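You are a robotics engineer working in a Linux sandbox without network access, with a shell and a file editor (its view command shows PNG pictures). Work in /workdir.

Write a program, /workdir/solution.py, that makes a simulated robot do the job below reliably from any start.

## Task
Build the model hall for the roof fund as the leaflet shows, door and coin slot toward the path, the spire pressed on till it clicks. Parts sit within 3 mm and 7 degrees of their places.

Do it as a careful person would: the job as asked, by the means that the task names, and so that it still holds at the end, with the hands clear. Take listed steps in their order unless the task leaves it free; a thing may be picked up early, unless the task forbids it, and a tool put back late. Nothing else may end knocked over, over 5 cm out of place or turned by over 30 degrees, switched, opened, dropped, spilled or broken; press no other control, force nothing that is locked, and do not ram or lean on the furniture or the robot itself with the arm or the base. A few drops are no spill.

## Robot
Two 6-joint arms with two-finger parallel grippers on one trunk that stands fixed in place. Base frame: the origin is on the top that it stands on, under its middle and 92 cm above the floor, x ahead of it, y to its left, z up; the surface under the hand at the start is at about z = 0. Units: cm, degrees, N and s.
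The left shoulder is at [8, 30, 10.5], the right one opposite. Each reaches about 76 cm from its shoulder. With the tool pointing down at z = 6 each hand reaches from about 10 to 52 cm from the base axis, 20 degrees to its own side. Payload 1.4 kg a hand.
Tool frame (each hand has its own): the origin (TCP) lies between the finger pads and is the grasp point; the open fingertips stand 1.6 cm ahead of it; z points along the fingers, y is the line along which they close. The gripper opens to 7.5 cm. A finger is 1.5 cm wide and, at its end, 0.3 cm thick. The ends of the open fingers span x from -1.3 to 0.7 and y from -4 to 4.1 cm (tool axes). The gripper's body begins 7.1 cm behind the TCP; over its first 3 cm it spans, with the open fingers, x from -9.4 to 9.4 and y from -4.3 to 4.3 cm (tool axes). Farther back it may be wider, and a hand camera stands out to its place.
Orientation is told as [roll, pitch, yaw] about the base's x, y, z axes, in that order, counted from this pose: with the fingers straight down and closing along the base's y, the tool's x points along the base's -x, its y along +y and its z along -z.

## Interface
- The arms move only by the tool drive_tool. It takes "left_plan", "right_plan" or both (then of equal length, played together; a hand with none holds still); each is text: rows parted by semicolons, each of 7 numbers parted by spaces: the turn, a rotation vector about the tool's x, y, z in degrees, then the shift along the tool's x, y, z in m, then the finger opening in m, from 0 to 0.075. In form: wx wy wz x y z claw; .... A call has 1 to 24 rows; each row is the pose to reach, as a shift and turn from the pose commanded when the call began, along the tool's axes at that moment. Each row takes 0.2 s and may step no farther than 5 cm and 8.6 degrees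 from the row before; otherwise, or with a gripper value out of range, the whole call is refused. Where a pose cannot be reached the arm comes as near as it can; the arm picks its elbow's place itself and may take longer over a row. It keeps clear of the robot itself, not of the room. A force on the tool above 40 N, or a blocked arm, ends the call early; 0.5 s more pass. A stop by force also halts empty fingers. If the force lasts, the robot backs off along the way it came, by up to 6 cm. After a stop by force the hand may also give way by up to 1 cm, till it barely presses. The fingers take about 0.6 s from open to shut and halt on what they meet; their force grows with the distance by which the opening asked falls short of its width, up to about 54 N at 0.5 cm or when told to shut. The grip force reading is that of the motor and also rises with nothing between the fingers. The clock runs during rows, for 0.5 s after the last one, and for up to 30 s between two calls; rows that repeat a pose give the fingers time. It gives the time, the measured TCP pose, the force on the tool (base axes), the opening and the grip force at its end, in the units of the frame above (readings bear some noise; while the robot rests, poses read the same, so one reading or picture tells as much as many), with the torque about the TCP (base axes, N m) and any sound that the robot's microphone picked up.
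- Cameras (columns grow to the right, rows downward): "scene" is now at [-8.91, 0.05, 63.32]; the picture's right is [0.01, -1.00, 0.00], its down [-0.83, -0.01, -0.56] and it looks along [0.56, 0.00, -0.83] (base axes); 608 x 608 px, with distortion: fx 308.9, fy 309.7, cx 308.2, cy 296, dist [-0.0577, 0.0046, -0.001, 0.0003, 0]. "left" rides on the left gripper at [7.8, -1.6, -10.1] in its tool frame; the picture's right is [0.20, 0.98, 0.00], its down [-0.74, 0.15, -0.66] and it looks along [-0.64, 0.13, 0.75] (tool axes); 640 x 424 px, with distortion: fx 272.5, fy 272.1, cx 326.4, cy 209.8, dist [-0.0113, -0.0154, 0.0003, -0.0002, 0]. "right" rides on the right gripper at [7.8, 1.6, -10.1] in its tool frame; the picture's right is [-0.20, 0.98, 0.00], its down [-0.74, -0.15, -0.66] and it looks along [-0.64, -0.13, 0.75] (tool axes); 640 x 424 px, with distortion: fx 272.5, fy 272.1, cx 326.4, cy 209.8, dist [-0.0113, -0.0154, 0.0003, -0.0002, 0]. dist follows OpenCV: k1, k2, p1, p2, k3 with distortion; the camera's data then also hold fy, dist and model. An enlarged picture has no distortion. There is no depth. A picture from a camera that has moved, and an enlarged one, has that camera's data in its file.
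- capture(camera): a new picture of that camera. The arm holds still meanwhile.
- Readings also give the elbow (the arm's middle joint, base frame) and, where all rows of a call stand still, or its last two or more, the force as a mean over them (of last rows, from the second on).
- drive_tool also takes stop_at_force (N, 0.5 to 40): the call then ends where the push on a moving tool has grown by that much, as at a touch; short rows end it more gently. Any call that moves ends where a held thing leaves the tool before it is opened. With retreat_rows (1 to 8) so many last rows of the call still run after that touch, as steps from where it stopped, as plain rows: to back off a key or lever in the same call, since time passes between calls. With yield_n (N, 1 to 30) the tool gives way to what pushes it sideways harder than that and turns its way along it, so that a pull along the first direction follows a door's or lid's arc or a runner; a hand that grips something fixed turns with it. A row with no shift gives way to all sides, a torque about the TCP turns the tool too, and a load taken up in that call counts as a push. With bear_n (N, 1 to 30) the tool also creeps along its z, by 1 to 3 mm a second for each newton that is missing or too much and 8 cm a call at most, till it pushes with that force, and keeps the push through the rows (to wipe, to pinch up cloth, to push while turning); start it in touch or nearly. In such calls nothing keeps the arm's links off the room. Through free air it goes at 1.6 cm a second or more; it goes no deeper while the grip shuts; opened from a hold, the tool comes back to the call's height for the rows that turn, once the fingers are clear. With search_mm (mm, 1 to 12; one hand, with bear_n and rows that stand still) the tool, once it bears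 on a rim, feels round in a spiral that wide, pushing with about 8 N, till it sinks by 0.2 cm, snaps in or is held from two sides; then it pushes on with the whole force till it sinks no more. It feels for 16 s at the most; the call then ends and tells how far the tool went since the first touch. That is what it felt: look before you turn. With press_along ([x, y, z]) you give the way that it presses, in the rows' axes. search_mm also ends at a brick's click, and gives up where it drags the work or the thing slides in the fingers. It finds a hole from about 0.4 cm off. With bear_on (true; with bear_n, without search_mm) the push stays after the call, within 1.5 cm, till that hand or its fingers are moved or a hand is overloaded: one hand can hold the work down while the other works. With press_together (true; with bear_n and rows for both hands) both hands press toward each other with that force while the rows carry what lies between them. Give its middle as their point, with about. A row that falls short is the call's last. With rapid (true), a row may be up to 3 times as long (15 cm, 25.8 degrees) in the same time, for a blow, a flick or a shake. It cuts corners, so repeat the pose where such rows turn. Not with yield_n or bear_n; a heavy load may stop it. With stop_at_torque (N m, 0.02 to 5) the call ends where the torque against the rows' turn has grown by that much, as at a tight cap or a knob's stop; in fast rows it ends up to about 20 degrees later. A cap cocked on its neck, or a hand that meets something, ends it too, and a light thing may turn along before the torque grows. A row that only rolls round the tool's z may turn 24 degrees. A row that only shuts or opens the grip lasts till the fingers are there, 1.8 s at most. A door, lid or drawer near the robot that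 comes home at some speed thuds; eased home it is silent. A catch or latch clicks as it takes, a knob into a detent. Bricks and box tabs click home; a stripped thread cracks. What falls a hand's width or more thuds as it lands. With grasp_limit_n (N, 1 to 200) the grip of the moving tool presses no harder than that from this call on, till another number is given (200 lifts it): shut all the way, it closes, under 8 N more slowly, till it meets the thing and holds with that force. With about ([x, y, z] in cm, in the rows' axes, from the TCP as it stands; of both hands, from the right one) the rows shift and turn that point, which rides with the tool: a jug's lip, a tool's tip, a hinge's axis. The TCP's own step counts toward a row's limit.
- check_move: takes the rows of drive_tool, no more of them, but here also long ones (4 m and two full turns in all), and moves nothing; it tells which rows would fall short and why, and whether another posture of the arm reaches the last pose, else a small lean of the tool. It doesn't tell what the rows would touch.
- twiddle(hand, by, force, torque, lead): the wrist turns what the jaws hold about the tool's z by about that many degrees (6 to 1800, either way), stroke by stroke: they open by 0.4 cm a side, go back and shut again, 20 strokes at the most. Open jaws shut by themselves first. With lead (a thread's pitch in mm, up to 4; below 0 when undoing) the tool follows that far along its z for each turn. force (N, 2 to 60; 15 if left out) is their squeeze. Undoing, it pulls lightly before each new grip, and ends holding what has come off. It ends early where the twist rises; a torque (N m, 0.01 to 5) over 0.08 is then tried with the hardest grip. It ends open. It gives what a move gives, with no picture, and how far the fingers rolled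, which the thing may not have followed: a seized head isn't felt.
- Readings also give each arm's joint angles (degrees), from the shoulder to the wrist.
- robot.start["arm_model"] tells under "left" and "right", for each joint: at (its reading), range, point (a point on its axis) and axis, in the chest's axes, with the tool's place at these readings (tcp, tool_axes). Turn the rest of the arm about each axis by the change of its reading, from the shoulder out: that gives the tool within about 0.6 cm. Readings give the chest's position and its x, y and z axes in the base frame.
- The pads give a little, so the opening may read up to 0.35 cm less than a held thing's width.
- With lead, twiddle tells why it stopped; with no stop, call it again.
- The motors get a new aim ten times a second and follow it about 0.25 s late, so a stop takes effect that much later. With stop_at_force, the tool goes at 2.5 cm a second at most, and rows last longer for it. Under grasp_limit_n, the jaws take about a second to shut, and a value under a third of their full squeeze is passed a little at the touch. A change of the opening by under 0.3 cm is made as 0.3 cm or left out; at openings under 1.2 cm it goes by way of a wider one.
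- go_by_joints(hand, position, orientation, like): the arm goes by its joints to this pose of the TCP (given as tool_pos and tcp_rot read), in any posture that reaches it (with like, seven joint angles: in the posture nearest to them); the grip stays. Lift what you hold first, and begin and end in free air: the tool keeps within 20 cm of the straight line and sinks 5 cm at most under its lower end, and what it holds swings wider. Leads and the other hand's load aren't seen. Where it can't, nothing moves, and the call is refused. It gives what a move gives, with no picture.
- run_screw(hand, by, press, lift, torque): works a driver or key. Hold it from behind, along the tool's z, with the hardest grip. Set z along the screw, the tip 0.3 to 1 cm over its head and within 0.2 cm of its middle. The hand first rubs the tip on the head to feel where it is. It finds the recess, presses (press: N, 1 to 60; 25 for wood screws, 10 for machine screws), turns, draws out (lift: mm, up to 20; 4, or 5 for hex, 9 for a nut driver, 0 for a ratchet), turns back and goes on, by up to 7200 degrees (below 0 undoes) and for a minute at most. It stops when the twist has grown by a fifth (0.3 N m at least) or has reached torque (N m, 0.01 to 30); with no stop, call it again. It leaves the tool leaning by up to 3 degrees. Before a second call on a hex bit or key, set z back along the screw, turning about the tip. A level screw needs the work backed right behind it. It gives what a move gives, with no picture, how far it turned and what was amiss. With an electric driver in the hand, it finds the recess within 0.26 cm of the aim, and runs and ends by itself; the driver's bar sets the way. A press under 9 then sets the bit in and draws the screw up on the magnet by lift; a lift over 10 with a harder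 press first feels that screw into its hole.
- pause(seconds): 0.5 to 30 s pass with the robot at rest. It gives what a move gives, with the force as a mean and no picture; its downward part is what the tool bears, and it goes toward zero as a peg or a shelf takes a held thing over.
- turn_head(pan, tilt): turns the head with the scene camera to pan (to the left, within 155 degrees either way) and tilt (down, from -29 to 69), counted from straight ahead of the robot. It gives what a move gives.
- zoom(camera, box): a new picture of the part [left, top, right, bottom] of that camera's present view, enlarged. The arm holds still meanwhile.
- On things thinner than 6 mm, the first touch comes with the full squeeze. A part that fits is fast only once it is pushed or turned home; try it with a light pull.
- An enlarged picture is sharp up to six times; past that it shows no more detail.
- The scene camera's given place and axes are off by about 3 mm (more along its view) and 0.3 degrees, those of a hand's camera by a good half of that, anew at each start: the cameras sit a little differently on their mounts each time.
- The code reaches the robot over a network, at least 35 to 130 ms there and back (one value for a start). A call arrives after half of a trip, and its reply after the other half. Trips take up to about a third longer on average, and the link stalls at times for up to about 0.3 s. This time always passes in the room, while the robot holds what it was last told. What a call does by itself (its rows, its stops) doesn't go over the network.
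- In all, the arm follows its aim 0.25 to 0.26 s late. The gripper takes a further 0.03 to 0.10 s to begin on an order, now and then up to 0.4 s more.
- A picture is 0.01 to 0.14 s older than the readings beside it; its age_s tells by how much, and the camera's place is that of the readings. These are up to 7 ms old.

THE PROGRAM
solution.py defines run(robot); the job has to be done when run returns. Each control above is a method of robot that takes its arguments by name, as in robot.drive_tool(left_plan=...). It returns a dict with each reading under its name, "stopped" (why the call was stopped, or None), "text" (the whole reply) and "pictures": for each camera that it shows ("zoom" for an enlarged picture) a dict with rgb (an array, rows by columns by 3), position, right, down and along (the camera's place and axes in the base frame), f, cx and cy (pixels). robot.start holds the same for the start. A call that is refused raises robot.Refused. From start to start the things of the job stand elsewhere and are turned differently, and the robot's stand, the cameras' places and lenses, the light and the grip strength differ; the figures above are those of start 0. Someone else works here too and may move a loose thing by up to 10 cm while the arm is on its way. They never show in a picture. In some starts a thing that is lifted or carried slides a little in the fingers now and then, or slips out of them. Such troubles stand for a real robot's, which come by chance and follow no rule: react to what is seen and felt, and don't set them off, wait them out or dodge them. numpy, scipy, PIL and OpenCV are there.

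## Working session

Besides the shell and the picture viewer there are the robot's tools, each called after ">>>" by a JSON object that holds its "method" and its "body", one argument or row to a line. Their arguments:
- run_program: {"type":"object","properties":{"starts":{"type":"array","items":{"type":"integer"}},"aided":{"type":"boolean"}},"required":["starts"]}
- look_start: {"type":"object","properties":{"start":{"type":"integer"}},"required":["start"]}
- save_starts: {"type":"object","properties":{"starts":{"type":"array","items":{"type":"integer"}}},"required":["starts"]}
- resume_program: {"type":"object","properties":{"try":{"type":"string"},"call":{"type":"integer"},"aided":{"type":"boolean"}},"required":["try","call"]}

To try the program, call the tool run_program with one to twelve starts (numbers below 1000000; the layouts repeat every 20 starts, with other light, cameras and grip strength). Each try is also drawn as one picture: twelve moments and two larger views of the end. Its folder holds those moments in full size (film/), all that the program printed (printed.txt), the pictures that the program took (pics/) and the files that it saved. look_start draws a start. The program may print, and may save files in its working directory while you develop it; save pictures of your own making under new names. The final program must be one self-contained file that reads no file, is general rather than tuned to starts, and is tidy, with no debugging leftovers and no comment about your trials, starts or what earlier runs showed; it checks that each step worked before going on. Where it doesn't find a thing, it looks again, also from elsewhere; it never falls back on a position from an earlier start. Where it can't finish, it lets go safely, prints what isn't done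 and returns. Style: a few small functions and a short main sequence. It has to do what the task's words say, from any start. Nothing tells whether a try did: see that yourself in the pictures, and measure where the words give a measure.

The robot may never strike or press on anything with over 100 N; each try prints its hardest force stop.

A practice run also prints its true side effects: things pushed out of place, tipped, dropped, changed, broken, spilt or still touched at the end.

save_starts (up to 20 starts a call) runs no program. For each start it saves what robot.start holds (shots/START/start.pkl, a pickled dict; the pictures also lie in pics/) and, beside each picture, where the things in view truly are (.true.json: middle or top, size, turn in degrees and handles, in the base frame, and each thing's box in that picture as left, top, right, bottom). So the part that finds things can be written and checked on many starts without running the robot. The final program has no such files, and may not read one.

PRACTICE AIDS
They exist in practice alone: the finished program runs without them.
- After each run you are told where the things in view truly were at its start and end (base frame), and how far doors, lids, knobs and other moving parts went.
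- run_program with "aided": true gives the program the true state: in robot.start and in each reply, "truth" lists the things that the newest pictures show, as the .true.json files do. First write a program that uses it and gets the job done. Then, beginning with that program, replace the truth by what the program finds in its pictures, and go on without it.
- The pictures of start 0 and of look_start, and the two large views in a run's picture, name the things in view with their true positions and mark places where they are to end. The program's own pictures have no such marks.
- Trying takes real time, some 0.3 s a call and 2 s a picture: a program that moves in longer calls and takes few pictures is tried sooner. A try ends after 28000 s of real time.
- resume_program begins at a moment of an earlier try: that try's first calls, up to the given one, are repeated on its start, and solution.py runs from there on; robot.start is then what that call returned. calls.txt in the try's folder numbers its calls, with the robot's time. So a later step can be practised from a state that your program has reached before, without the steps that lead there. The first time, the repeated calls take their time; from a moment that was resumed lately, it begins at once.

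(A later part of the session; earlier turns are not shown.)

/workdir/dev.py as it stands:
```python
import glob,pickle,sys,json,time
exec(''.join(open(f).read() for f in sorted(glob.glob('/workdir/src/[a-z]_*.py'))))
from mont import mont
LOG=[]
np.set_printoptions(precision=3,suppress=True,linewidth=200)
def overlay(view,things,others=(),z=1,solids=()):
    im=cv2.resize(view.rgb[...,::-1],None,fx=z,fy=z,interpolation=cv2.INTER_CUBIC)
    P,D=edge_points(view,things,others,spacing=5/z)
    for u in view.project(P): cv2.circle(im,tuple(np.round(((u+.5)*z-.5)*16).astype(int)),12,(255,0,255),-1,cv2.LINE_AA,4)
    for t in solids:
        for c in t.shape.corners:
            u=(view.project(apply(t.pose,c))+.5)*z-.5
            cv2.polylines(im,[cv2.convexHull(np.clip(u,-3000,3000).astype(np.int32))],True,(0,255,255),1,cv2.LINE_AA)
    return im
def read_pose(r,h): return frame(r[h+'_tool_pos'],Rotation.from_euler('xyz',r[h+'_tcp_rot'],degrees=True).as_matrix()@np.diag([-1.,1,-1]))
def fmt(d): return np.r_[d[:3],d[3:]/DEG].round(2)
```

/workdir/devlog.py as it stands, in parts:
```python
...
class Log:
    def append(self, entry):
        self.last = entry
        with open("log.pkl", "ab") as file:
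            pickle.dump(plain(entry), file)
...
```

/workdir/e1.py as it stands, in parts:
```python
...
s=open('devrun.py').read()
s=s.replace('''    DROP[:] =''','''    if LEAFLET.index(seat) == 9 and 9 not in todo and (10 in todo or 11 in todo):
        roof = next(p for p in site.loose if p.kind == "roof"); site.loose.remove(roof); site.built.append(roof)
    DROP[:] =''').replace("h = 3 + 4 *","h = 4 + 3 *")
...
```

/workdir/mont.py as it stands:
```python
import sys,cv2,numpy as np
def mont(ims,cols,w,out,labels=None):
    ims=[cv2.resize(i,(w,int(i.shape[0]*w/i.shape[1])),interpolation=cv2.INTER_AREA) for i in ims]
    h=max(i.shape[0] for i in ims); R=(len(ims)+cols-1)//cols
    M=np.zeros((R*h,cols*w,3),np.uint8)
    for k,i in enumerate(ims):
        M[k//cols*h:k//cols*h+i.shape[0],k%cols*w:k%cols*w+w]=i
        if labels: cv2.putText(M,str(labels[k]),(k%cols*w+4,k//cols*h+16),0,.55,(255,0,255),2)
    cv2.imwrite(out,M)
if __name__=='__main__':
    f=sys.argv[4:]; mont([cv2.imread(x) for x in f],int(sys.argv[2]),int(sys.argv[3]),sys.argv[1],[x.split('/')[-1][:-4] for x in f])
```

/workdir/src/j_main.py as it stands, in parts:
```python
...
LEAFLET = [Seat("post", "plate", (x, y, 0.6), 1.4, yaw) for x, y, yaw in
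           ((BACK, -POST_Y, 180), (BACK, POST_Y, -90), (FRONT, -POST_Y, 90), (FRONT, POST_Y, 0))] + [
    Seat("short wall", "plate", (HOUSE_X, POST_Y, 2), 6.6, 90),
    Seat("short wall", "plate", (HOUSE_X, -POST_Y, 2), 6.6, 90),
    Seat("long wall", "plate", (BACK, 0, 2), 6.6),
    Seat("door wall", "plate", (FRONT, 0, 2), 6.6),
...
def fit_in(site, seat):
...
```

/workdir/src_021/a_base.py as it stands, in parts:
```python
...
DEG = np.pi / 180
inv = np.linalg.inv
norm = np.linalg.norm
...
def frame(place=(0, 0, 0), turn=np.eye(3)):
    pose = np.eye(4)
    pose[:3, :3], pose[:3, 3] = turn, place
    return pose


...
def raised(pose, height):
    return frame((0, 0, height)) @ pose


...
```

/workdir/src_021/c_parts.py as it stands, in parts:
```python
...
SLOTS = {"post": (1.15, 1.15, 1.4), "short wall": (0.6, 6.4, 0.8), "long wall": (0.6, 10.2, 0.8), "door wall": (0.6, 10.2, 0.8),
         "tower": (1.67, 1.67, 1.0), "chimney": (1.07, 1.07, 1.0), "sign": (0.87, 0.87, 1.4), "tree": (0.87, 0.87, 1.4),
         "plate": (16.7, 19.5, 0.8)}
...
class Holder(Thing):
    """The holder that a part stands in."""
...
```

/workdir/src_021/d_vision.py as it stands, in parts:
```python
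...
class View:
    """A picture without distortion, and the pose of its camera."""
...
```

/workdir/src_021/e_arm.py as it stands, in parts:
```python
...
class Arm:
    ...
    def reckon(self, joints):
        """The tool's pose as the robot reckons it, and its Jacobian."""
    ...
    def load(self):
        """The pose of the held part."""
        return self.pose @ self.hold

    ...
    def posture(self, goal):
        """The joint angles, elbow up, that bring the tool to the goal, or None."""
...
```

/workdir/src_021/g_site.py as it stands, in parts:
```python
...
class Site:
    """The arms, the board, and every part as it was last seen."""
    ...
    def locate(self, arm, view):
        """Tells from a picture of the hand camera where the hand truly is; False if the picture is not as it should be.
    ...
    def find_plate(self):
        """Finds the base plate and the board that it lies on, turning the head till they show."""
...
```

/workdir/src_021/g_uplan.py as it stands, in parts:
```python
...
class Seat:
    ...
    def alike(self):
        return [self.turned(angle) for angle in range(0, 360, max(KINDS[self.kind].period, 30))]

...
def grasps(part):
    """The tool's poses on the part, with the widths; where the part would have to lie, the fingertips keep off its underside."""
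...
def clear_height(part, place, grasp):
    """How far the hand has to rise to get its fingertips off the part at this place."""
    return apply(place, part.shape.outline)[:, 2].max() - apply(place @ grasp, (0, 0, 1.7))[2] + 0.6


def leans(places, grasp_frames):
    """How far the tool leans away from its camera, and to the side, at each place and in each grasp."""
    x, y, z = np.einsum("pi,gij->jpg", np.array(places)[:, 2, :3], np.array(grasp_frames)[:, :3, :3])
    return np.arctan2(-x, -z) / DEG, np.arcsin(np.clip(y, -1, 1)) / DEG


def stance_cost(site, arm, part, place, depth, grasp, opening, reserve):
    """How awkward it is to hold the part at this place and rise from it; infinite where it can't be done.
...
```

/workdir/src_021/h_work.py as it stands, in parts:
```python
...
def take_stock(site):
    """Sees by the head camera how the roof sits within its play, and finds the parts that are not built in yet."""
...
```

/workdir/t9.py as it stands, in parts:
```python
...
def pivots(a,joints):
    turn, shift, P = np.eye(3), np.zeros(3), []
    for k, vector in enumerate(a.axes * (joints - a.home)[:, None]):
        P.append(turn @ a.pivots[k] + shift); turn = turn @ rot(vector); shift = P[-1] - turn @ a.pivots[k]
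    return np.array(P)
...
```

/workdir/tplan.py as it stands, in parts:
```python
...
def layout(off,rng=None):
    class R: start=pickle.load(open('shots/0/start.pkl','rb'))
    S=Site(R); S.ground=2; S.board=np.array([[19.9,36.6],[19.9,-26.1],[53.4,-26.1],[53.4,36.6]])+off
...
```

View /workdir/pics/m2.png

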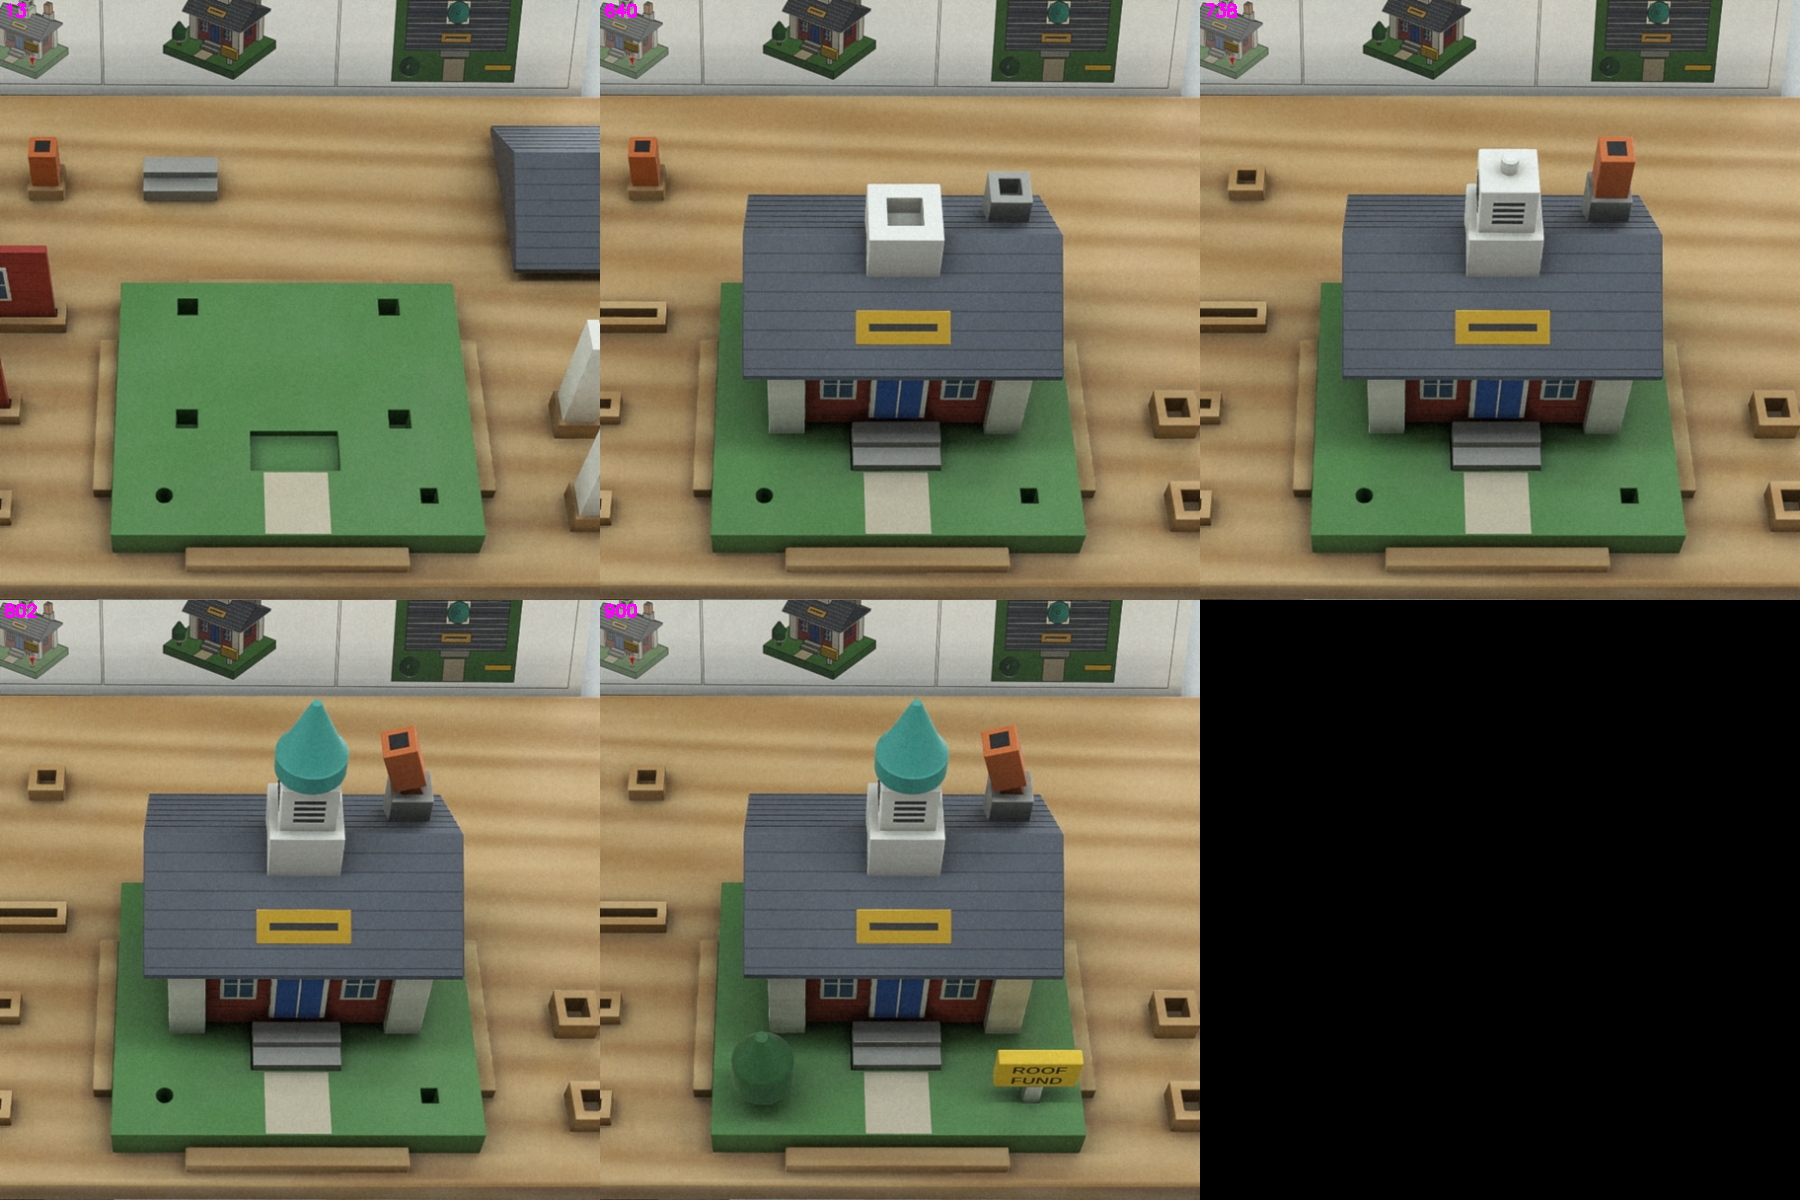

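```bash
cd /workdir; P=runs/021_start63/pics; python3 mont.py pics/m2.png 3 600 $P/759_left.png $P/761_left.png $P/766_left.png $P/772_left.png $P/776_left.png $P/779_left.png $P/781_left.png $P/784_left.png $P/792_left.png;  awk '$1>700 && $1<752' runs/021_start63/calls.txt | awk '{printf "%s:%s:%s ", $1,int($2),substr($4,1,1)}'; for n in 759 761 776 784 792; do python3 -c "
import json;d=json.load(open('$P/${n}_left.json'));print($n,{k:d[k] for k in ('position','along','down')})"; done
```

```text
701:1312:d 702:1312:c 703:1315:d 704:1315:c 705:1315:z 706:1320:d 707:1324:d 708:1328:d 709:1328:c 710:1329:z 711:1333:d 712:1337:d 713:1342:d 714:1342:c 715:1342:z 716:1346:d 717:1347:d 718:1347:c 719:1347:z 720:1349:d 721:1350:c 722:1351:d 723:1351:c 724:1355:d 725:1356:d 726:1356:c 727:1360:d 728:1364:d 729:1368:d 730:1369:d 731:1370:d 732:1372:d 733:1376:d 734:1376:c 735:1376:z 736:1378:d 737:1380:d 738:1382:d 739:1387:d 740:1389:d 741:1390:g 742:1391:c 743:1391:z 744:1391:z 745:1391:z 746:1393:d 747:1398:d 748:1401:d 749:1401:c 750:1403:d 751:1403:c 759 {'position': [23.5, 7.41, 29.13], 'along': [0.576, -0.7896, -0.2115], 'down': [0.2028, -0.1126, 0.9727]}
761 {'position': [24.55, 5.46, 27.11], 'along': [0.5703, -0.769, -0.2889], 'down': [0.251, -0.1717, 0.9526]}
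776 {'position': [24.96, 4.81, 26.05], 'along': [0.5669, -0.76, -0.3178], 'down': [0.2737, -0.1901, 0.9428]}
784 {'position': [24.91, 4.85, 25.29], 'along': [0.5726, -0.7677, -0.2879], 'down': [0.2554, -0.1668, 0.9523]}
792 {'position': [24.85, 4.92, 29.32], 'along': [0.5741, -0.7698, -0.2791], 'down': [0.2496, -0.1602, 0.955]}
```

View /workdir/pics/m2.png

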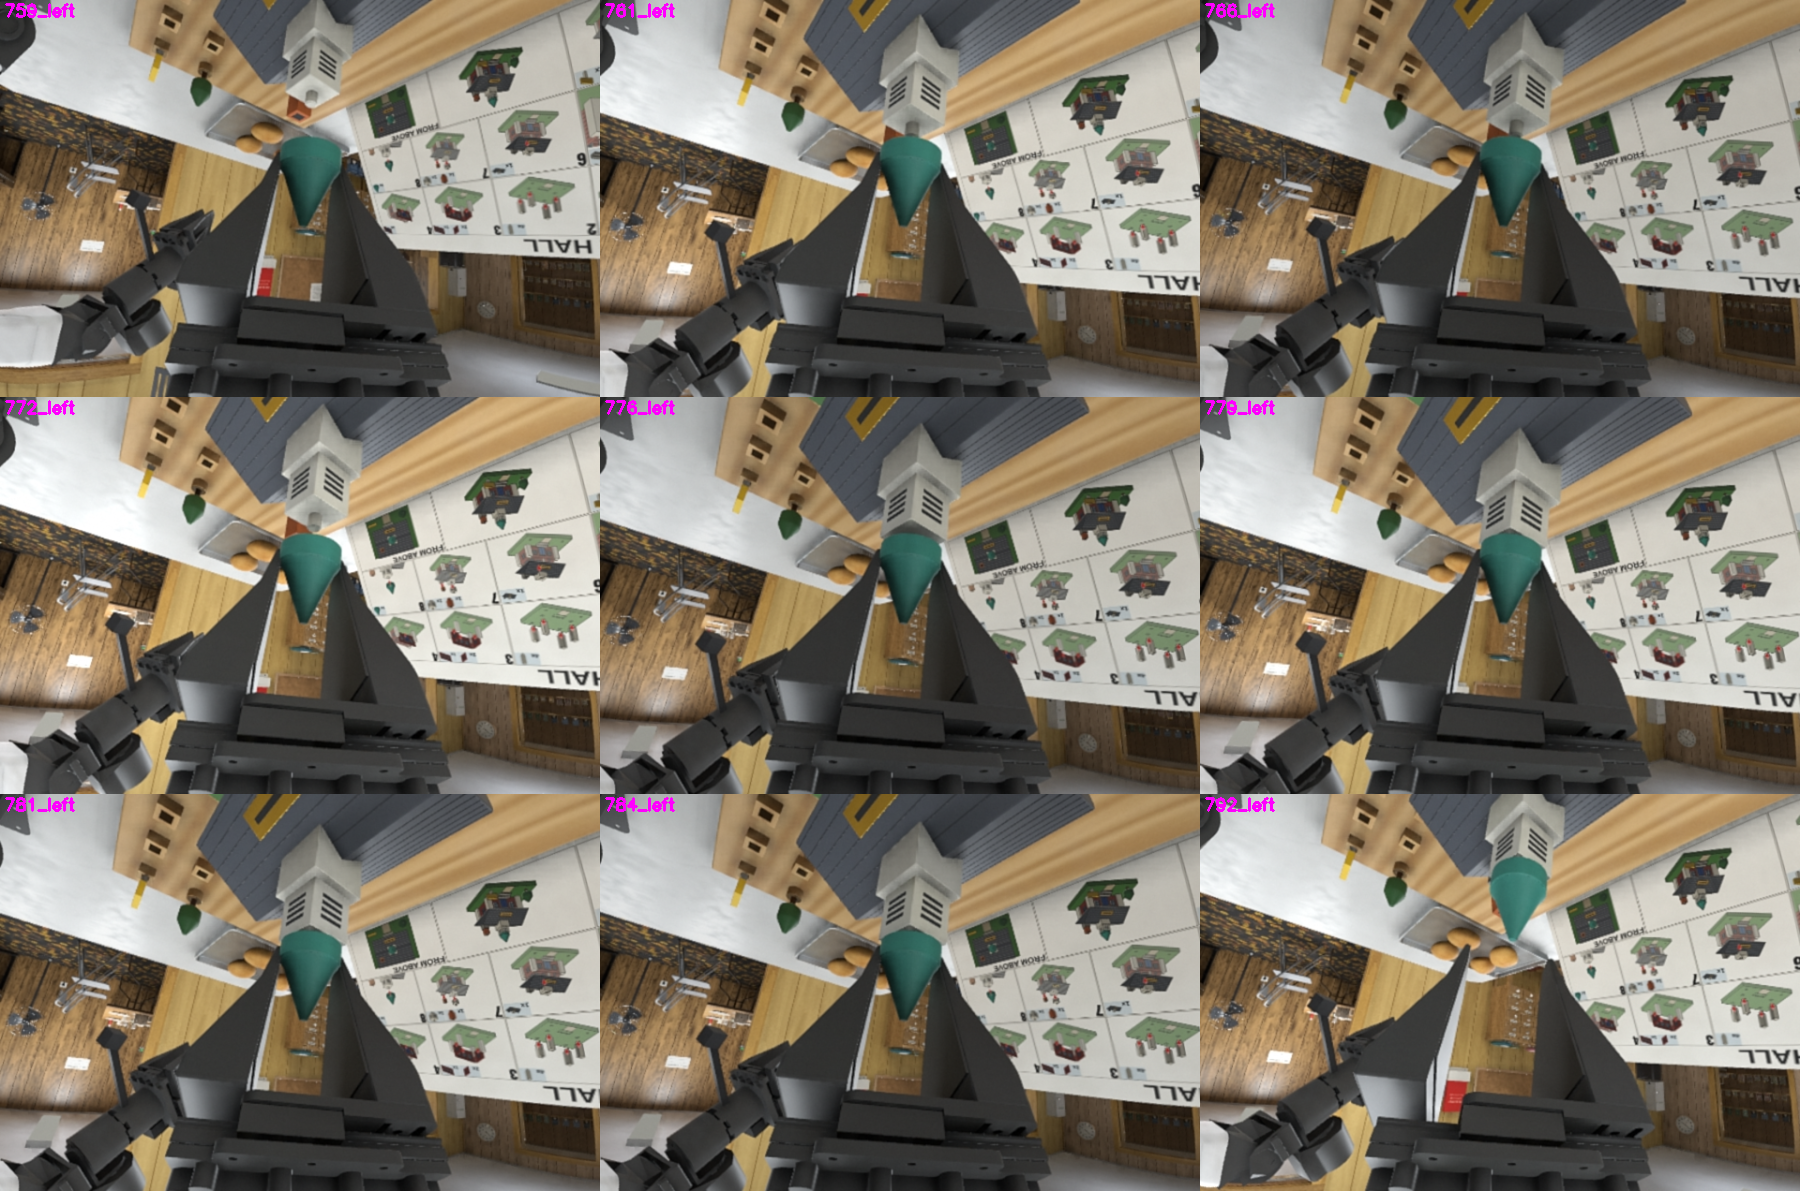

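```bash
cd /workdir; export OMP_NUM_THREADS=1 OPENBLAS_NUM_THREADS=1; cat > t22.py <<'E'
from tplan import *
import dev,collections
def why(site, arm, part, place, depth, grasp, opening):
    pose, others = place @ grasp, [t for t in site.standing if t is not part]
    rise = max(clear_height(part, place, grasp), depth + 1); out=[]
    for h in (rise,0):
        q=arm.posture(raised(pose,h))
        if q is None: return 'unreach'
        m=np.minimum(q-arm.limits[:,0],arm.limits[:,1]-q)/DEG
        out.append('m%.0f(j%d) e%.0f'%(m.min(),m.argmin(),q[2]/DEG-28))
    return ' '.join(out)+' cam%.1f'%norm(((pose @ arm.mount)[:3, 3] - arm.pivots[1])[:2])+' c%.1f'%stance_cost(site,arm,part,place,depth,grasp,opening,0)
if __name__=='__main__':
  S=layout(np.array((0,5)))
  for seat in LEAFLET[:6]: fit_in(S,seat)
  part=[p for p in S.loose if p.kind=='long wall'][0]; seat=LEAFLET[6]
  for arm in S.arms:
    for k,(g,w) in enumerate(grasps(part)):
        lean=leans([part.pose],[g])[0][0,0]
        if round(lean)%8: continue
        print(arm.side[0],k//19,'%3.0f'%lean,'| pick',why(S,arm,part,part.pose,1,g,w+1.6),'| put',*[why(S,arm,part,s.pose(S),s.depth,g,w+1)+' ;' for s in seat.alike()])
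E
python3 t22.py 2>&1 | cut -c1-200
```

```text
   post       3.1 l w1.8 lean 4->4 yaw 180->-0 to d1.4 [35.  5.  7.] 2s [0]
   post       2.6 l w1.8 lean 16->16 yaw -0->-90 to d1.4 [35. 16.  7.] 2s [0]
   post       2.3 r w1.8 lean 16->16 yaw -0->90 to d1.4 [28.  5.  7.] 1s [0]
   post       2.5 l w1.8 lean 20->20 yaw -90->-90 to d1.4 [28. 16.  7.] 1s [0]
   short wall 3.2 l w0.5 lean 16->16 yaw -90->-0 to d6.6 [32. 16.  7.] 1s [0]
   short wall 3.4 l w0.5 lean 16->16 yaw 90->-0 to d6.6 [32.  5.  7.] 0s [0]
l 0 -24 | pick m14(j3) e86 m20(j3) e91 cam23.3 c0.8 | put m10(j5) e67 m10(j5) e82 cam36.4 cinf ; m-30(j3) e4 m-7(j3) e33 cam31.2 cinf ;
l 0 -16 | pick m15(j3) e86 m21(j3) e91 cam23.5 c0.7 | put m7(j5) e61 m7(j5) e78 cam37.5 c2.9 ; m-21(j3) e14 m0(j3) e40 cam30.3 cinf ;
l 0  -8 | pick m16(j3) e86 m22(j3) e92 cam23.9 c0.6 | put m4(j5) e55 m4(j5) e73 cam38.6 cinf ; m-13(j3) e23 m7(j3) e46 cam29.5 cinf ;
l 0  -0 | pick m16(j3) e86 m22(j3) e92 cam24.3 c0.6 | put m-1(j3) e48 m0(j5) e67 cam39.6 cinf ; m-6(j3) e31 m13(j3) e52 cam28.8 cinf ;
l 0   8 | pick m16(j3) e86 m22(j3) e92 cam24.7 c0.6 | put m-8(j3) e41 m-4(j5) e61 cam40.6 cinf ; m0(j3) e38 m19(j3) e58 cam28.2 cinf ;
l 0  16 | pick m15(j3) e86 m21(j3) e92 cam25.2 c0.7 | put m-15(j3) e34 m-8(j5) e55 cam41.4 cinf ; m6(j3) e44 m24(j3) e64 cam27.8 c2.4 ;
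l 0  24 | pick m13(j3) e86 m19(j3) e91 cam25.6 c1.0 | put m-23(j3) e25 m-12(j5) e49 cam42.2 cinf ; m11(j3) e51 m29(j3) e70 cam27.4 c2.2 ;
l 0  32 | pick m10(j3) e85 m13(j5) e90 cam25.9 c2.2 | put m-33(j3) e16 m-17(j5) e42 cam42.7 cinf ; m17(j3) e57 m34(j3) e75 cam27.2 c2.2 ;
l 0  40 | pick m5(j5) e85 m5(j5) e89 cam26.2 cinf | put m-44(j3) e3 m-23(j5) e34 cam43.2 cinf ; m22(j3) e63 m39(j3) e80 cam27.0 c3.6 ;
l 0  48 | pick m-3(j5) e84 m-3(j5) e88 cam26.3 cinf | put unreach ; m27(j3) e68 m43(j4) e84 cam27.0 c3.7 ;
l 1 -24 | pick m14(j3) e87 m20(j3) e91 cam20.6 c0.9 | put m-30(j3) e4 m-7(j3) e33 cam31.2 cinf ; m10(j5) e67 m10(j5) e82 cam36.4 cinf ;
l 1 -16 | pick m15(j3) e87 m21(j3) e92 cam20.9 c0.7 | put m-21(j3) e14 m0(j3) e40 cam30.3 cinf ; m7(j5) e61 m7(j5) e78 cam37.5 c2.9 ;
l 1  -8 | pick m16(j3) e87 m22(j3) e92 cam21.3 c0.6 | put m-13(j3) e23 m7(j3) e46 cam29.5 cinf ; m4(j5) e55 m4(j5) e73 cam38.6 cinf ;
l 1  -0 | pick m16(j3) e87 m22(j3) e92 cam21.8 c0.6 | put m-6(j3) e31 m13(j3) e52 cam28.8 cinf ; m-1(j3) e48 m0(j5) e67 cam39.6 cinf ;
l 1   8 | pick m16(j3) e86 m22(j3) e92 cam22.3 c0.6 | put m0(j3) e38 m19(j3) e58 cam28.2 cinf ; m-8(j3) e41 m-4(j5) e61 cam40.6 cinf ;
l 1  16 | pick m14(j3) e86 m21(j3) e92 cam22.8 c0.7 | put m6(j3) e44 m24(j3) e64 cam27.8 c2.4 ; m-15(j3) e34 m-8(j5) e55 cam41.4 cinf ;
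l 1  24 | pick m12(j3) e86 m18(j3) e91 cam23.3 c0.9 | put m11(j3) e51 m29(j3) e70 cam27.4 c2.2 ; m-23(j3) e25 m-12(j5) e49 cam42.2 cinf ;
l 1  32 | pick m9(j3) e85 m12(j5) e90 cam23.7 cinf | put m17(j3) e57 m34(j3) e75 cam27.2 c2.2 ; m-33(j3) e16 m-17(j5) e42 cam42.7 cinf ;
l 1  40 | pick m4(j5) e84 m4(j5) e89 cam24.0 cinf | put m22(j3) e63 m39(j3) e80 cam27.0 c3.6 ; m-44(j3) e3 m-23(j5) e34 cam43.2 cinf ;
l 1  48 | pick m-4(j5) e83 m-4(j5) e87 cam24.2 cinf | put m27(j3) e68 m43(j4) e84 cam27.0 c3.7 ; unreach ;
r 0 -24 | pick unreach | put unreach ; m-19(j5) e38 m-19(j5) e56 cam52.0 cinf ;
r 0 -16 | pick unreach | put unreach ; m-20(j5) e23 m-20(j5) e45 cam53.5 cinf ;
r 0  -8 | pick unreach | put unreach ; unreach ;
r 0  -0 | pick unreach | put unreach ; unreach ;
r 0   8 | pick unreach | put unreach ; unreach ;
r 0  16 | pick unreach | put unreach ; unreach ;
r 0  24 | pick unreach | put unreach ; unreach ;
r 0  32 | pick unreach | put m13(j3) e11 m35(j3) e39 cam37.7 c2.5 ; unreach ;
r 0  40 | pick unreach | put m30(j3) e31 m48(j3) e51 cam37.3 c3.8 ; unreach ;
r 0  48 | pick unreach | put m44(j3) e46 m57(j4) e62 cam37.1 c3.9 ; unreach ;
r 1 -24 | pick unreach | put m-19(j5) e38 m-19(j5) e56 cam52.0 cinf ; unreach ;
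r 1 -16 | pick unreach | put m-20(j5) e23 m-20(j5) e45 cam53.5 cinf ; unreach ;
r 1  -8 | pick unreach | put unreach ; unreach ;
r 1  -0 | pick unreach | put unreach ; unreach ;
r 1   8 | pick unreach | put unreach ; unreach ;
r 1  16 | pick unreach | put unreach ; unreach ;
r 1  24 | pick unreach | put unreach ; unreach ;
r 1  32 | pick unreach | put unreach ; m13(j3) e11 m35(j3) e39 cam37.7 c2.5 ;
r 1  40 | pick unreach | put unreach ; m30(j3) e31 m48(j3) e51 cam37.3 c3.8 ;
r 1  48 | pick unreach | put unreach ; m44(j3) e46 m57(j4) e62 cam37.1 c3.9 ;
```

```bash
cd /workdir; export OMP_NUM_THREADS=1 OPENBLAS_NUM_THREADS=1; cat > rp.py <<'E'
from t22 import *
def pic(run,n):
    f=glob.glob(f'runs/{run}/pics/{n:03d}_*.png')[0]; d=json.load(open(f[:-3]+'json')); d['rgb']=cv2.imread(f)[...,::-1]; return d
def scenes(run): return [int(f.split('/')[-1][:3]) for f in sorted(glob.glob(f'runs/{run}/pics/*_scene.png'))][1:]
class Replay:
    start=pickle.load(open('shots/0/start.pkl','rb'))
    def __init__(s,run): s.run=run; s.todo=scenes(run)
    def turn_head(s,**k): pass
    def capture(s,camera): s.n=s.todo.pop(0); return {'pictures':{camera:pic(s.run,s.n)}}
    def zoom(s,camera,box): s.n+=1; return {'pictures':{'zoom':pic(s.run,s.n)}}
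def replay(run):
    S=Site(Replay(run)); S.find_plate(); take_stock(S); S.holders=[Holder(p) for p in S.standing if p.kind in SLOTS]; return S
if __name__=='__main__':
    S=replay('021_start64'); print(S.board,S.ground)
    for p in S.standing: print(p.kind,p.pose[:3,3].round(1),'yaw %.0f lean %.1f'%(np.arctan2(p.pose[1,0],p.pose[0,0])/DEG,np.arcsin(p.pose[2,0])/DEG))
    for seat in LEAFLET[:8]: fit_in(S,seat)
E
cat runs/021_start64/pics/008_zoom.json | head -c 600; echo; python3 rp.py 2>&1 | tail -36 | cut -c1-150
```

```text
{"position": [-8.8, 0.01, 63.45], "right": [0.001, -1.0, 0.0], "down": [-0.8201, -0.0008, -0.5722], "along": [0.5722, 0.0006, -0.8201], "f": 1342.1, "cx": 919.3, "cy": 344.0, "age_s": 0.106}
[[ 20.398  42.383]
 [ 20.461 -21.12 ]
 [ 54.712 -21.086]
 [ 54.649  42.417]] 2.777207651332446
plate [29.4 10.5  2.8] yaw 0 lean 0.1
roof [ 44.5 -10.    2.8] yaw -0 lean 0.4
long wall [29.9 30.5  2.8] yaw -0 lean -0.0
door wall [23.8 30.5  2.8] yaw -0 lean -3.2
short wall [35.9 26.5  2.8] yaw -0 lean -0.1
short wall [35.9 36.   2.8] yaw -0 lean 0.1
post [23.8 -4.5  2.8] yaw 0 lean 0.0
post [29.3 -4.5  2.8] yaw 0 lean 0.0
post [ 29.3 -10.    2.8] yaw 0 lean 0.0
post [ 23.8 -10.    2.8] yaw 0 lean 0.0
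tower [46.  36.6  2.8] yaw -0 lean 0.0
step [45.9 16.5  2.8] yaw -0 lean -0.0
chimney [46.  24.5  2.8] yaw 1 lean 0.0
spire [46.  30.6  2.8] yaw 0 lean 0.0
tree [ 30.4 -16.5   2.8] yaw -0 lean 0.0
sign [ 23.8 -16.5   2.8] yaw 0 lean 0.1
   post       12.8 l w1.8 lean 20->20 yaw -90->0 to d1.4 [35.  5.  7.] 17s [0]
   post       3.2 l w1.8 lean 16->16 yaw -90->0 to d1.4 [35.  5.  7.] 2s [0]
   post       2.6 l w1.8 lean 16->16 yaw 0->-90 to d1.4 [35. 16.  7.] 2s [0]
   post       2.4 r w1.8 lean 16->16 yaw 0->90 to d1.4 [28.  5.  7.] 1s [0]
   post       2.5 l w1.8 lean 20->20 yaw -90->-90 to d1.4 [28. 16.  7.] 1s [0]
   short wall 3.2 l w0.5 lean 16->16 yaw 90->0 to d6.6 [32. 16.  8.] 1s [0]
   short wall 3.5 l w0.5 lean 16->16 yaw -90->0 to d6.6 [32.  5.  8.] 0s [0]
   long wall  3.1 l w0.5 lean 20->20 yaw -90->-90 to d6.6 [35. 10.  8.] 0s [0]
   door wall  2.4 l w0.8 lean 12->12 yaw -90->-90 to d6.6 [28. 10.  8.] 0s [0]
```

```bash
cd /workdir; export OMP_NUM_THREADS=1 OPENBLAS_NUM_THREADS=1; cat > t23.py <<'E'
from rp import *
def calib(S,run,side):
    arm=[a for a in S.arms if a.side==side][0]; N=[int(f.split('/')[-1][:3]) for f in sorted(glob.glob(f'runs/{run}/pics/*_{side}.png'))][1:5]
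    mount=inv(arm.reckon(arm.joints)[0])@View(Replay.start['pictures'][side]).pose
    for n in N:
        v=View(pic(run,n)); keep=arm.fault,arm.tool_fault,arm.room_fault
        arm.fault,arm.tool_fault,arm.room_fault=np.zeros(18),np.eye(4),np.eye(4)
        arm.joints=arm.posture(v.pose@inv(mount)); arm.fault,arm.tool_fault,arm.room_fault=keep
        ok=S.locate(arm,v)
    print(side,ok,S.found,(arm.fault[:6]/DEG).round(1),fmt(arm.fault[6:12]),fmt(arm.fault[12:]),(arm.limits/DEG).round().tolist())
if __name__=='__main__':
    S=replay('021_start64'); calib(S,'021_start64','left'); calib(S,'021_start64','right')
    for seat in LEAFLET[:6]: fit_in(S,seat)
    part=[p for p in S.loose if p.kind=='long wall'][0]; seat=LEAFLET[6]; arm=S.arms[0]
    for k,(g,w) in enumerate(grasps(part)[:19]):
        lean=leans([part.pose],[g])[0][0,0]
        print(arm.side[0],k//19,'%3.0f'%lean,'| pick',why(S,arm,part,part.pose,1,g,w+1.6),'| put',*[why(S,arm,part,s.pose(S),s.depth,g,w+1)+' ;' for s in seat.alike()])
E
python3 t23.py 2>&1 | tail -32 | cut -c1-200
```

```text
left True 0.9600931655818061 [ 1.1 -1.5 -2.1 -4.6 -0.3  4.8] [ 0.24 -0.26 -0.02  0.1  -0.26  0.  ] [-2.08  0.5  -0.26  0.01 -0.28  0.36] [[-148.0, 173.0], [-88.0, 118.0], [2.0, 175.0], [-88.0, 88.0], 
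right True 0.9024114818897417 [-0.2  0.  -0.9  0.4 -0.2 -1. ] [-0.32 -0.1  -0.11 -0.   -0.16  0.02] [-0.32  0.33  0.17 -0.08 -0.12 -0.06] [[-148.0, 173.0], [-88.0, 118.0], [2.0, 175.0], [-88.0, 88.0],
   post       13.0 r w1.8 lean 20->20 yaw 0->90 to d1.4 [35.  5.  7.] 24s [0]
   post       3.3 l w1.8 lean 20->20 yaw -90->0 to d1.4 [35.  5.  7.] 2s [0]
   post       2.7 l w1.8 lean 20->20 yaw 0->-90 to d1.4 [35. 16.  7.] 2s [0]
   post       2.5 r w1.8 lean 16->16 yaw 0->90 to d1.4 [28.  5.  7.] 1s [0]
   post       2.7 l w1.8 lean 24->24 yaw -90->-90 to d1.4 [28. 16.  7.] 1s [0]
   short wall 3.4 l w0.5 lean 16->16 yaw 90->0 to d6.6 [32. 16.  8.] 1s [0]
   short wall 5.0 l w0.5 lean 24->24 yaw -90->0 to d6.6 [32.  5.  8.] 0s [0]
l 0 -24 | pick m7(j3) e82 m13(j3) e87 cam23.3 c0.9 | put m8(j3) e61 m16(j5) e78 cam36.3 cinf ; unreach ;
l 0 -20 | pick m8(j3) e82 m14(j3) e87 cam23.4 c0.8 | put m5(j3) e58 m15(j5) e75 cam36.8 c3.1 ; unreach ;
l 0 -16 | pick m9(j3) e82 m15(j3) e87 cam23.5 c0.8 | put m2(j3) e55 m13(j5) e73 cam37.4 cinf ; unreach ;
l 0 -12 | pick m9(j3) e82 m15(j3) e87 cam23.7 c0.7 | put m-0(j3) e52 m12(j5) e70 cam37.9 cinf ; unreach ;
l 0  -8 | pick m9(j3) e82 m15(j3) e88 cam23.8 c0.7 | put m-3(j3) e49 m10(j5) e68 cam38.4 cinf ; m-29(j3) e1 m-3(j3) e37 cam29.4 cinf ;
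l 0  -4 | pick m9(j3) e82 m16(j3) e88 cam24.0 c0.7 | put m-6(j3) e45 m9(j5) e65 cam39.0 cinf ; m-23(j3) e9 m-0(j3) e40 cam29.0 cinf ;
l 0  -0 | pick m10(j3) e82 m16(j3) e88 cam24.2 c0.7 | put m-10(j3) e41 m7(j5) e62 cam39.5 cinf ; m-19(j3) e15 m3(j3) e44 cam28.7 cinf ;
l 0   4 | pick m9(j3) e82 m16(j3) e88 cam24.4 c0.7 | put m-13(j3) e37 m5(j5) e59 cam39.9 cinf ; m-15(j3) e21 m6(j3) e47 cam28.4 cinf ;
l 0   8 | pick m9(j3) e82 m15(j3) e88 cam24.6 c0.7 | put m-17(j3) e33 m2(j3) e56 cam40.4 cinf ; m-11(j3) e25 m9(j3) e50 cam28.1 cinf ;
l 0  12 | pick m9(j3) e82 m15(j3) e88 cam24.9 c0.7 | put m-21(j3) e29 m-1(j3) e53 cam40.8 cinf ; m-8(j3) e30 m12(j3) e53 cam27.9 cinf ;
l 0  16 | pick m8(j3) e82 m14(j3) e87 cam25.1 c0.8 | put m-25(j3) e24 m-5(j3) e49 cam41.3 cinf ; m-4(j3) e34 m15(j3) e56 cam27.7 cinf ;
l 0  20 | pick m7(j3) e82 m13(j3) e87 cam25.3 c1.0 | put m-30(j3) e19 m-8(j3) e46 cam41.6 cinf ; m-1(j3) e37 m18(j3) e59 cam27.5 cinf ;
l 0  24 | pick m6(j3) e81 m12(j3) e87 cam25.5 c1.2 | put m-35(j3) e12 m-12(j3) e42 cam42.0 cinf ; m2(j3) e41 m20(j3) e62 cam27.4 cinf ;
l 0  28 | pick m5(j3) e81 m11(j3) e86 cam25.6 c1.4 | put m-41(j3) e4 m-16(j3) e38 cam42.3 cinf ; m5(j3) e45 m23(j3) e65 cam27.3 c2.5 ;
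l 0  32 | pick m4(j3) e81 m9(j3) e86 cam25.8 cinf | put unreach ; m7(j3) e48 m25(j3) e68 cam27.2 c2.3 ;
l 0  36 | pick m2(j3) e81 m8(j3) e86 cam25.9 cinf | put unreach ; m10(j3) e51 m28(j3) e70 cam27.1 c3.6 ;
l 0  40 | pick m-0(j3) e80 m5(j3) e85 cam26.0 cinf | put unreach ; m13(j3) e55 m30(j3) e73 cam27.0 c3.6 ;
l 0  44 | pick m-2(j3) e80 m3(j3) e84 cam26.1 cinf | put unreach ; m15(j3) e58 m33(j3) e75 cam27.0 c3.7 ;
l 0  48 | pick m-5(j3) e79 m0(j3) e84 cam26.2 cinf | put unreach ; m18(j3) e61 m35(j3) e78 cam26.9 c3.7 ;
```

```bash
cd /workdir; export OMP_NUM_THREADS=1 OPENBLAS_NUM_THREADS=1; cat > t24.py <<'E'
from rp import *
S=layout(np.array((0,0)))
for run in sys.argv[1:]:
  out=[]
  for f in sorted(glob.glob(f'runs/{run}/pics/*_left.json')+glob.glob(f'runs/{run}/pics/*_right.json'))[2:]:
    side=f.split('_')[-1][:-5]; arm=S.arms[side=='right']; d=json.load(open(f))
    mount=inv(arm.reckon(arm.joints)[0])@View(Replay.start['pictures'][side]).pose
    P=frame(d['position'],Rotation.from_matrix(np.array([d['right'],d['down'],d['along']]).T).as_matrix())@inv(mount); q=arm.posture(P)
    if q is None: out.append(f[-14:-5]+' none'); continue
    m=np.minimum(q-arm.limits[:,0],arm.limits[:,1]-q)/DEG
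    if m.min()<4.5: out.append('%s%s(%.0f,%.0f,%.0f)j%d:%.1f'%(f.split('/')[-1][:3],side[0],*P[:3,3],m.argmin(),m.min()))
  print(run,' '.join(out))
E
python3 t24.py 021_start63 021_start61 021_start64 021_start69 021_start71 021_start52 021_start53 021_start57 | cut -c1-900
```

```text
021_start63 405l(35,-3,22)j3:4.1
021_start61 
021_start64 
021_start69 
021_start71 391l(19,35,11)j3:4.2
021_start52 
021_start53 599l(34,0,20)j3:1.9
021_start57 712l(34,1,20)j3:4.1 752l(32,6,22)j3:2.7
```

```bash
cd /workdir; export OMP_NUM_THREADS=1 OPENBLAS_NUM_THREADS=1; sed -i 's/if m.min()<4.5:/if m.min()<THR and A<int(f.split("\/")[-1][:3])<B:/; s/^for run in sys.argv\[1:\]:/THR,A,B=map(float,sys.argv[1:4])\nfor run in sys.argv[4:]:/' t24.py; python3 t24.py 90 380 470 021_start63; P=runs/021_start63/pics; python3 mont.py pics/m2.png 4 450 $(ls $P/*_left.png | awk -F/ '{n=substr($4,1,3)+0} n>=392 && n<440' | head -12); awk '$1>360 && $1<410' runs/021_start63/calls.txt | awk '{printf "%s:%s:%s ", $1,int($2),substr($4,1,1)}'
```

```text
021_start63 382l(31,16,13)j3:30.2 384l(30,15,10)j3:28.9 388l(30,15,8)j3:33.5 391l(30,15,10)j3:29.0 394l(35,-3,21)j3:7.5 398l(35,-3,22)j3:5.7 401l(35,-3,21)j3:5.7 405l(35,-3,22)j3:4.1 408l(35,-3,21)j3:5.9 410l(35,-4,18)j3:9.2 416l(36,-5,18)j3:10.0 422l(36,-5,18)j3:8.3 425l(35,-4,18)j3:7.3 429l(36,-5,16)j3:7.3 433l(36,-5,13)j3:17.3 435l(36,-5,11)j3:24.9 437l(35,-5,10)j3:26.9 441l(36,-5,13)j3:20.8 450r(24,15,15)j3:19.0 452r(24,16,11)j3:16.4 455r(24,16,8)j3:25.3 459r(24,16,9)j3:25.7 462r(24,16,8)j3:25.3 467r(24,16,10)j3:20.0
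361:679:d 362:679:c 363:682:d 364:682:c 365:682:z 366:686:d 367:691:d 368:695:d 369:695:c 370:695:z 371:699:d 372:704:d 373:708:d 374:712:d 375:712:c 376:713:z 377:717:d 378:717:c 379:717:z 380:721:d 381:722:d 382:722:c 383:722:z 384:726:d 385:726:c 386:730:d 387:730:c 388:732:d 389:732:c 390:734:d 391:736:d 392:739:d 393:739:c 394:739:z 395:741:d 396:747:d 397:749:d 398:749:g 399:751:d 400:756:d 401:758:d 402:758:c 403:761:d 404:761:c 405:761:z 406:764:d 407:764:c 408:769:d 409:770:d 
```

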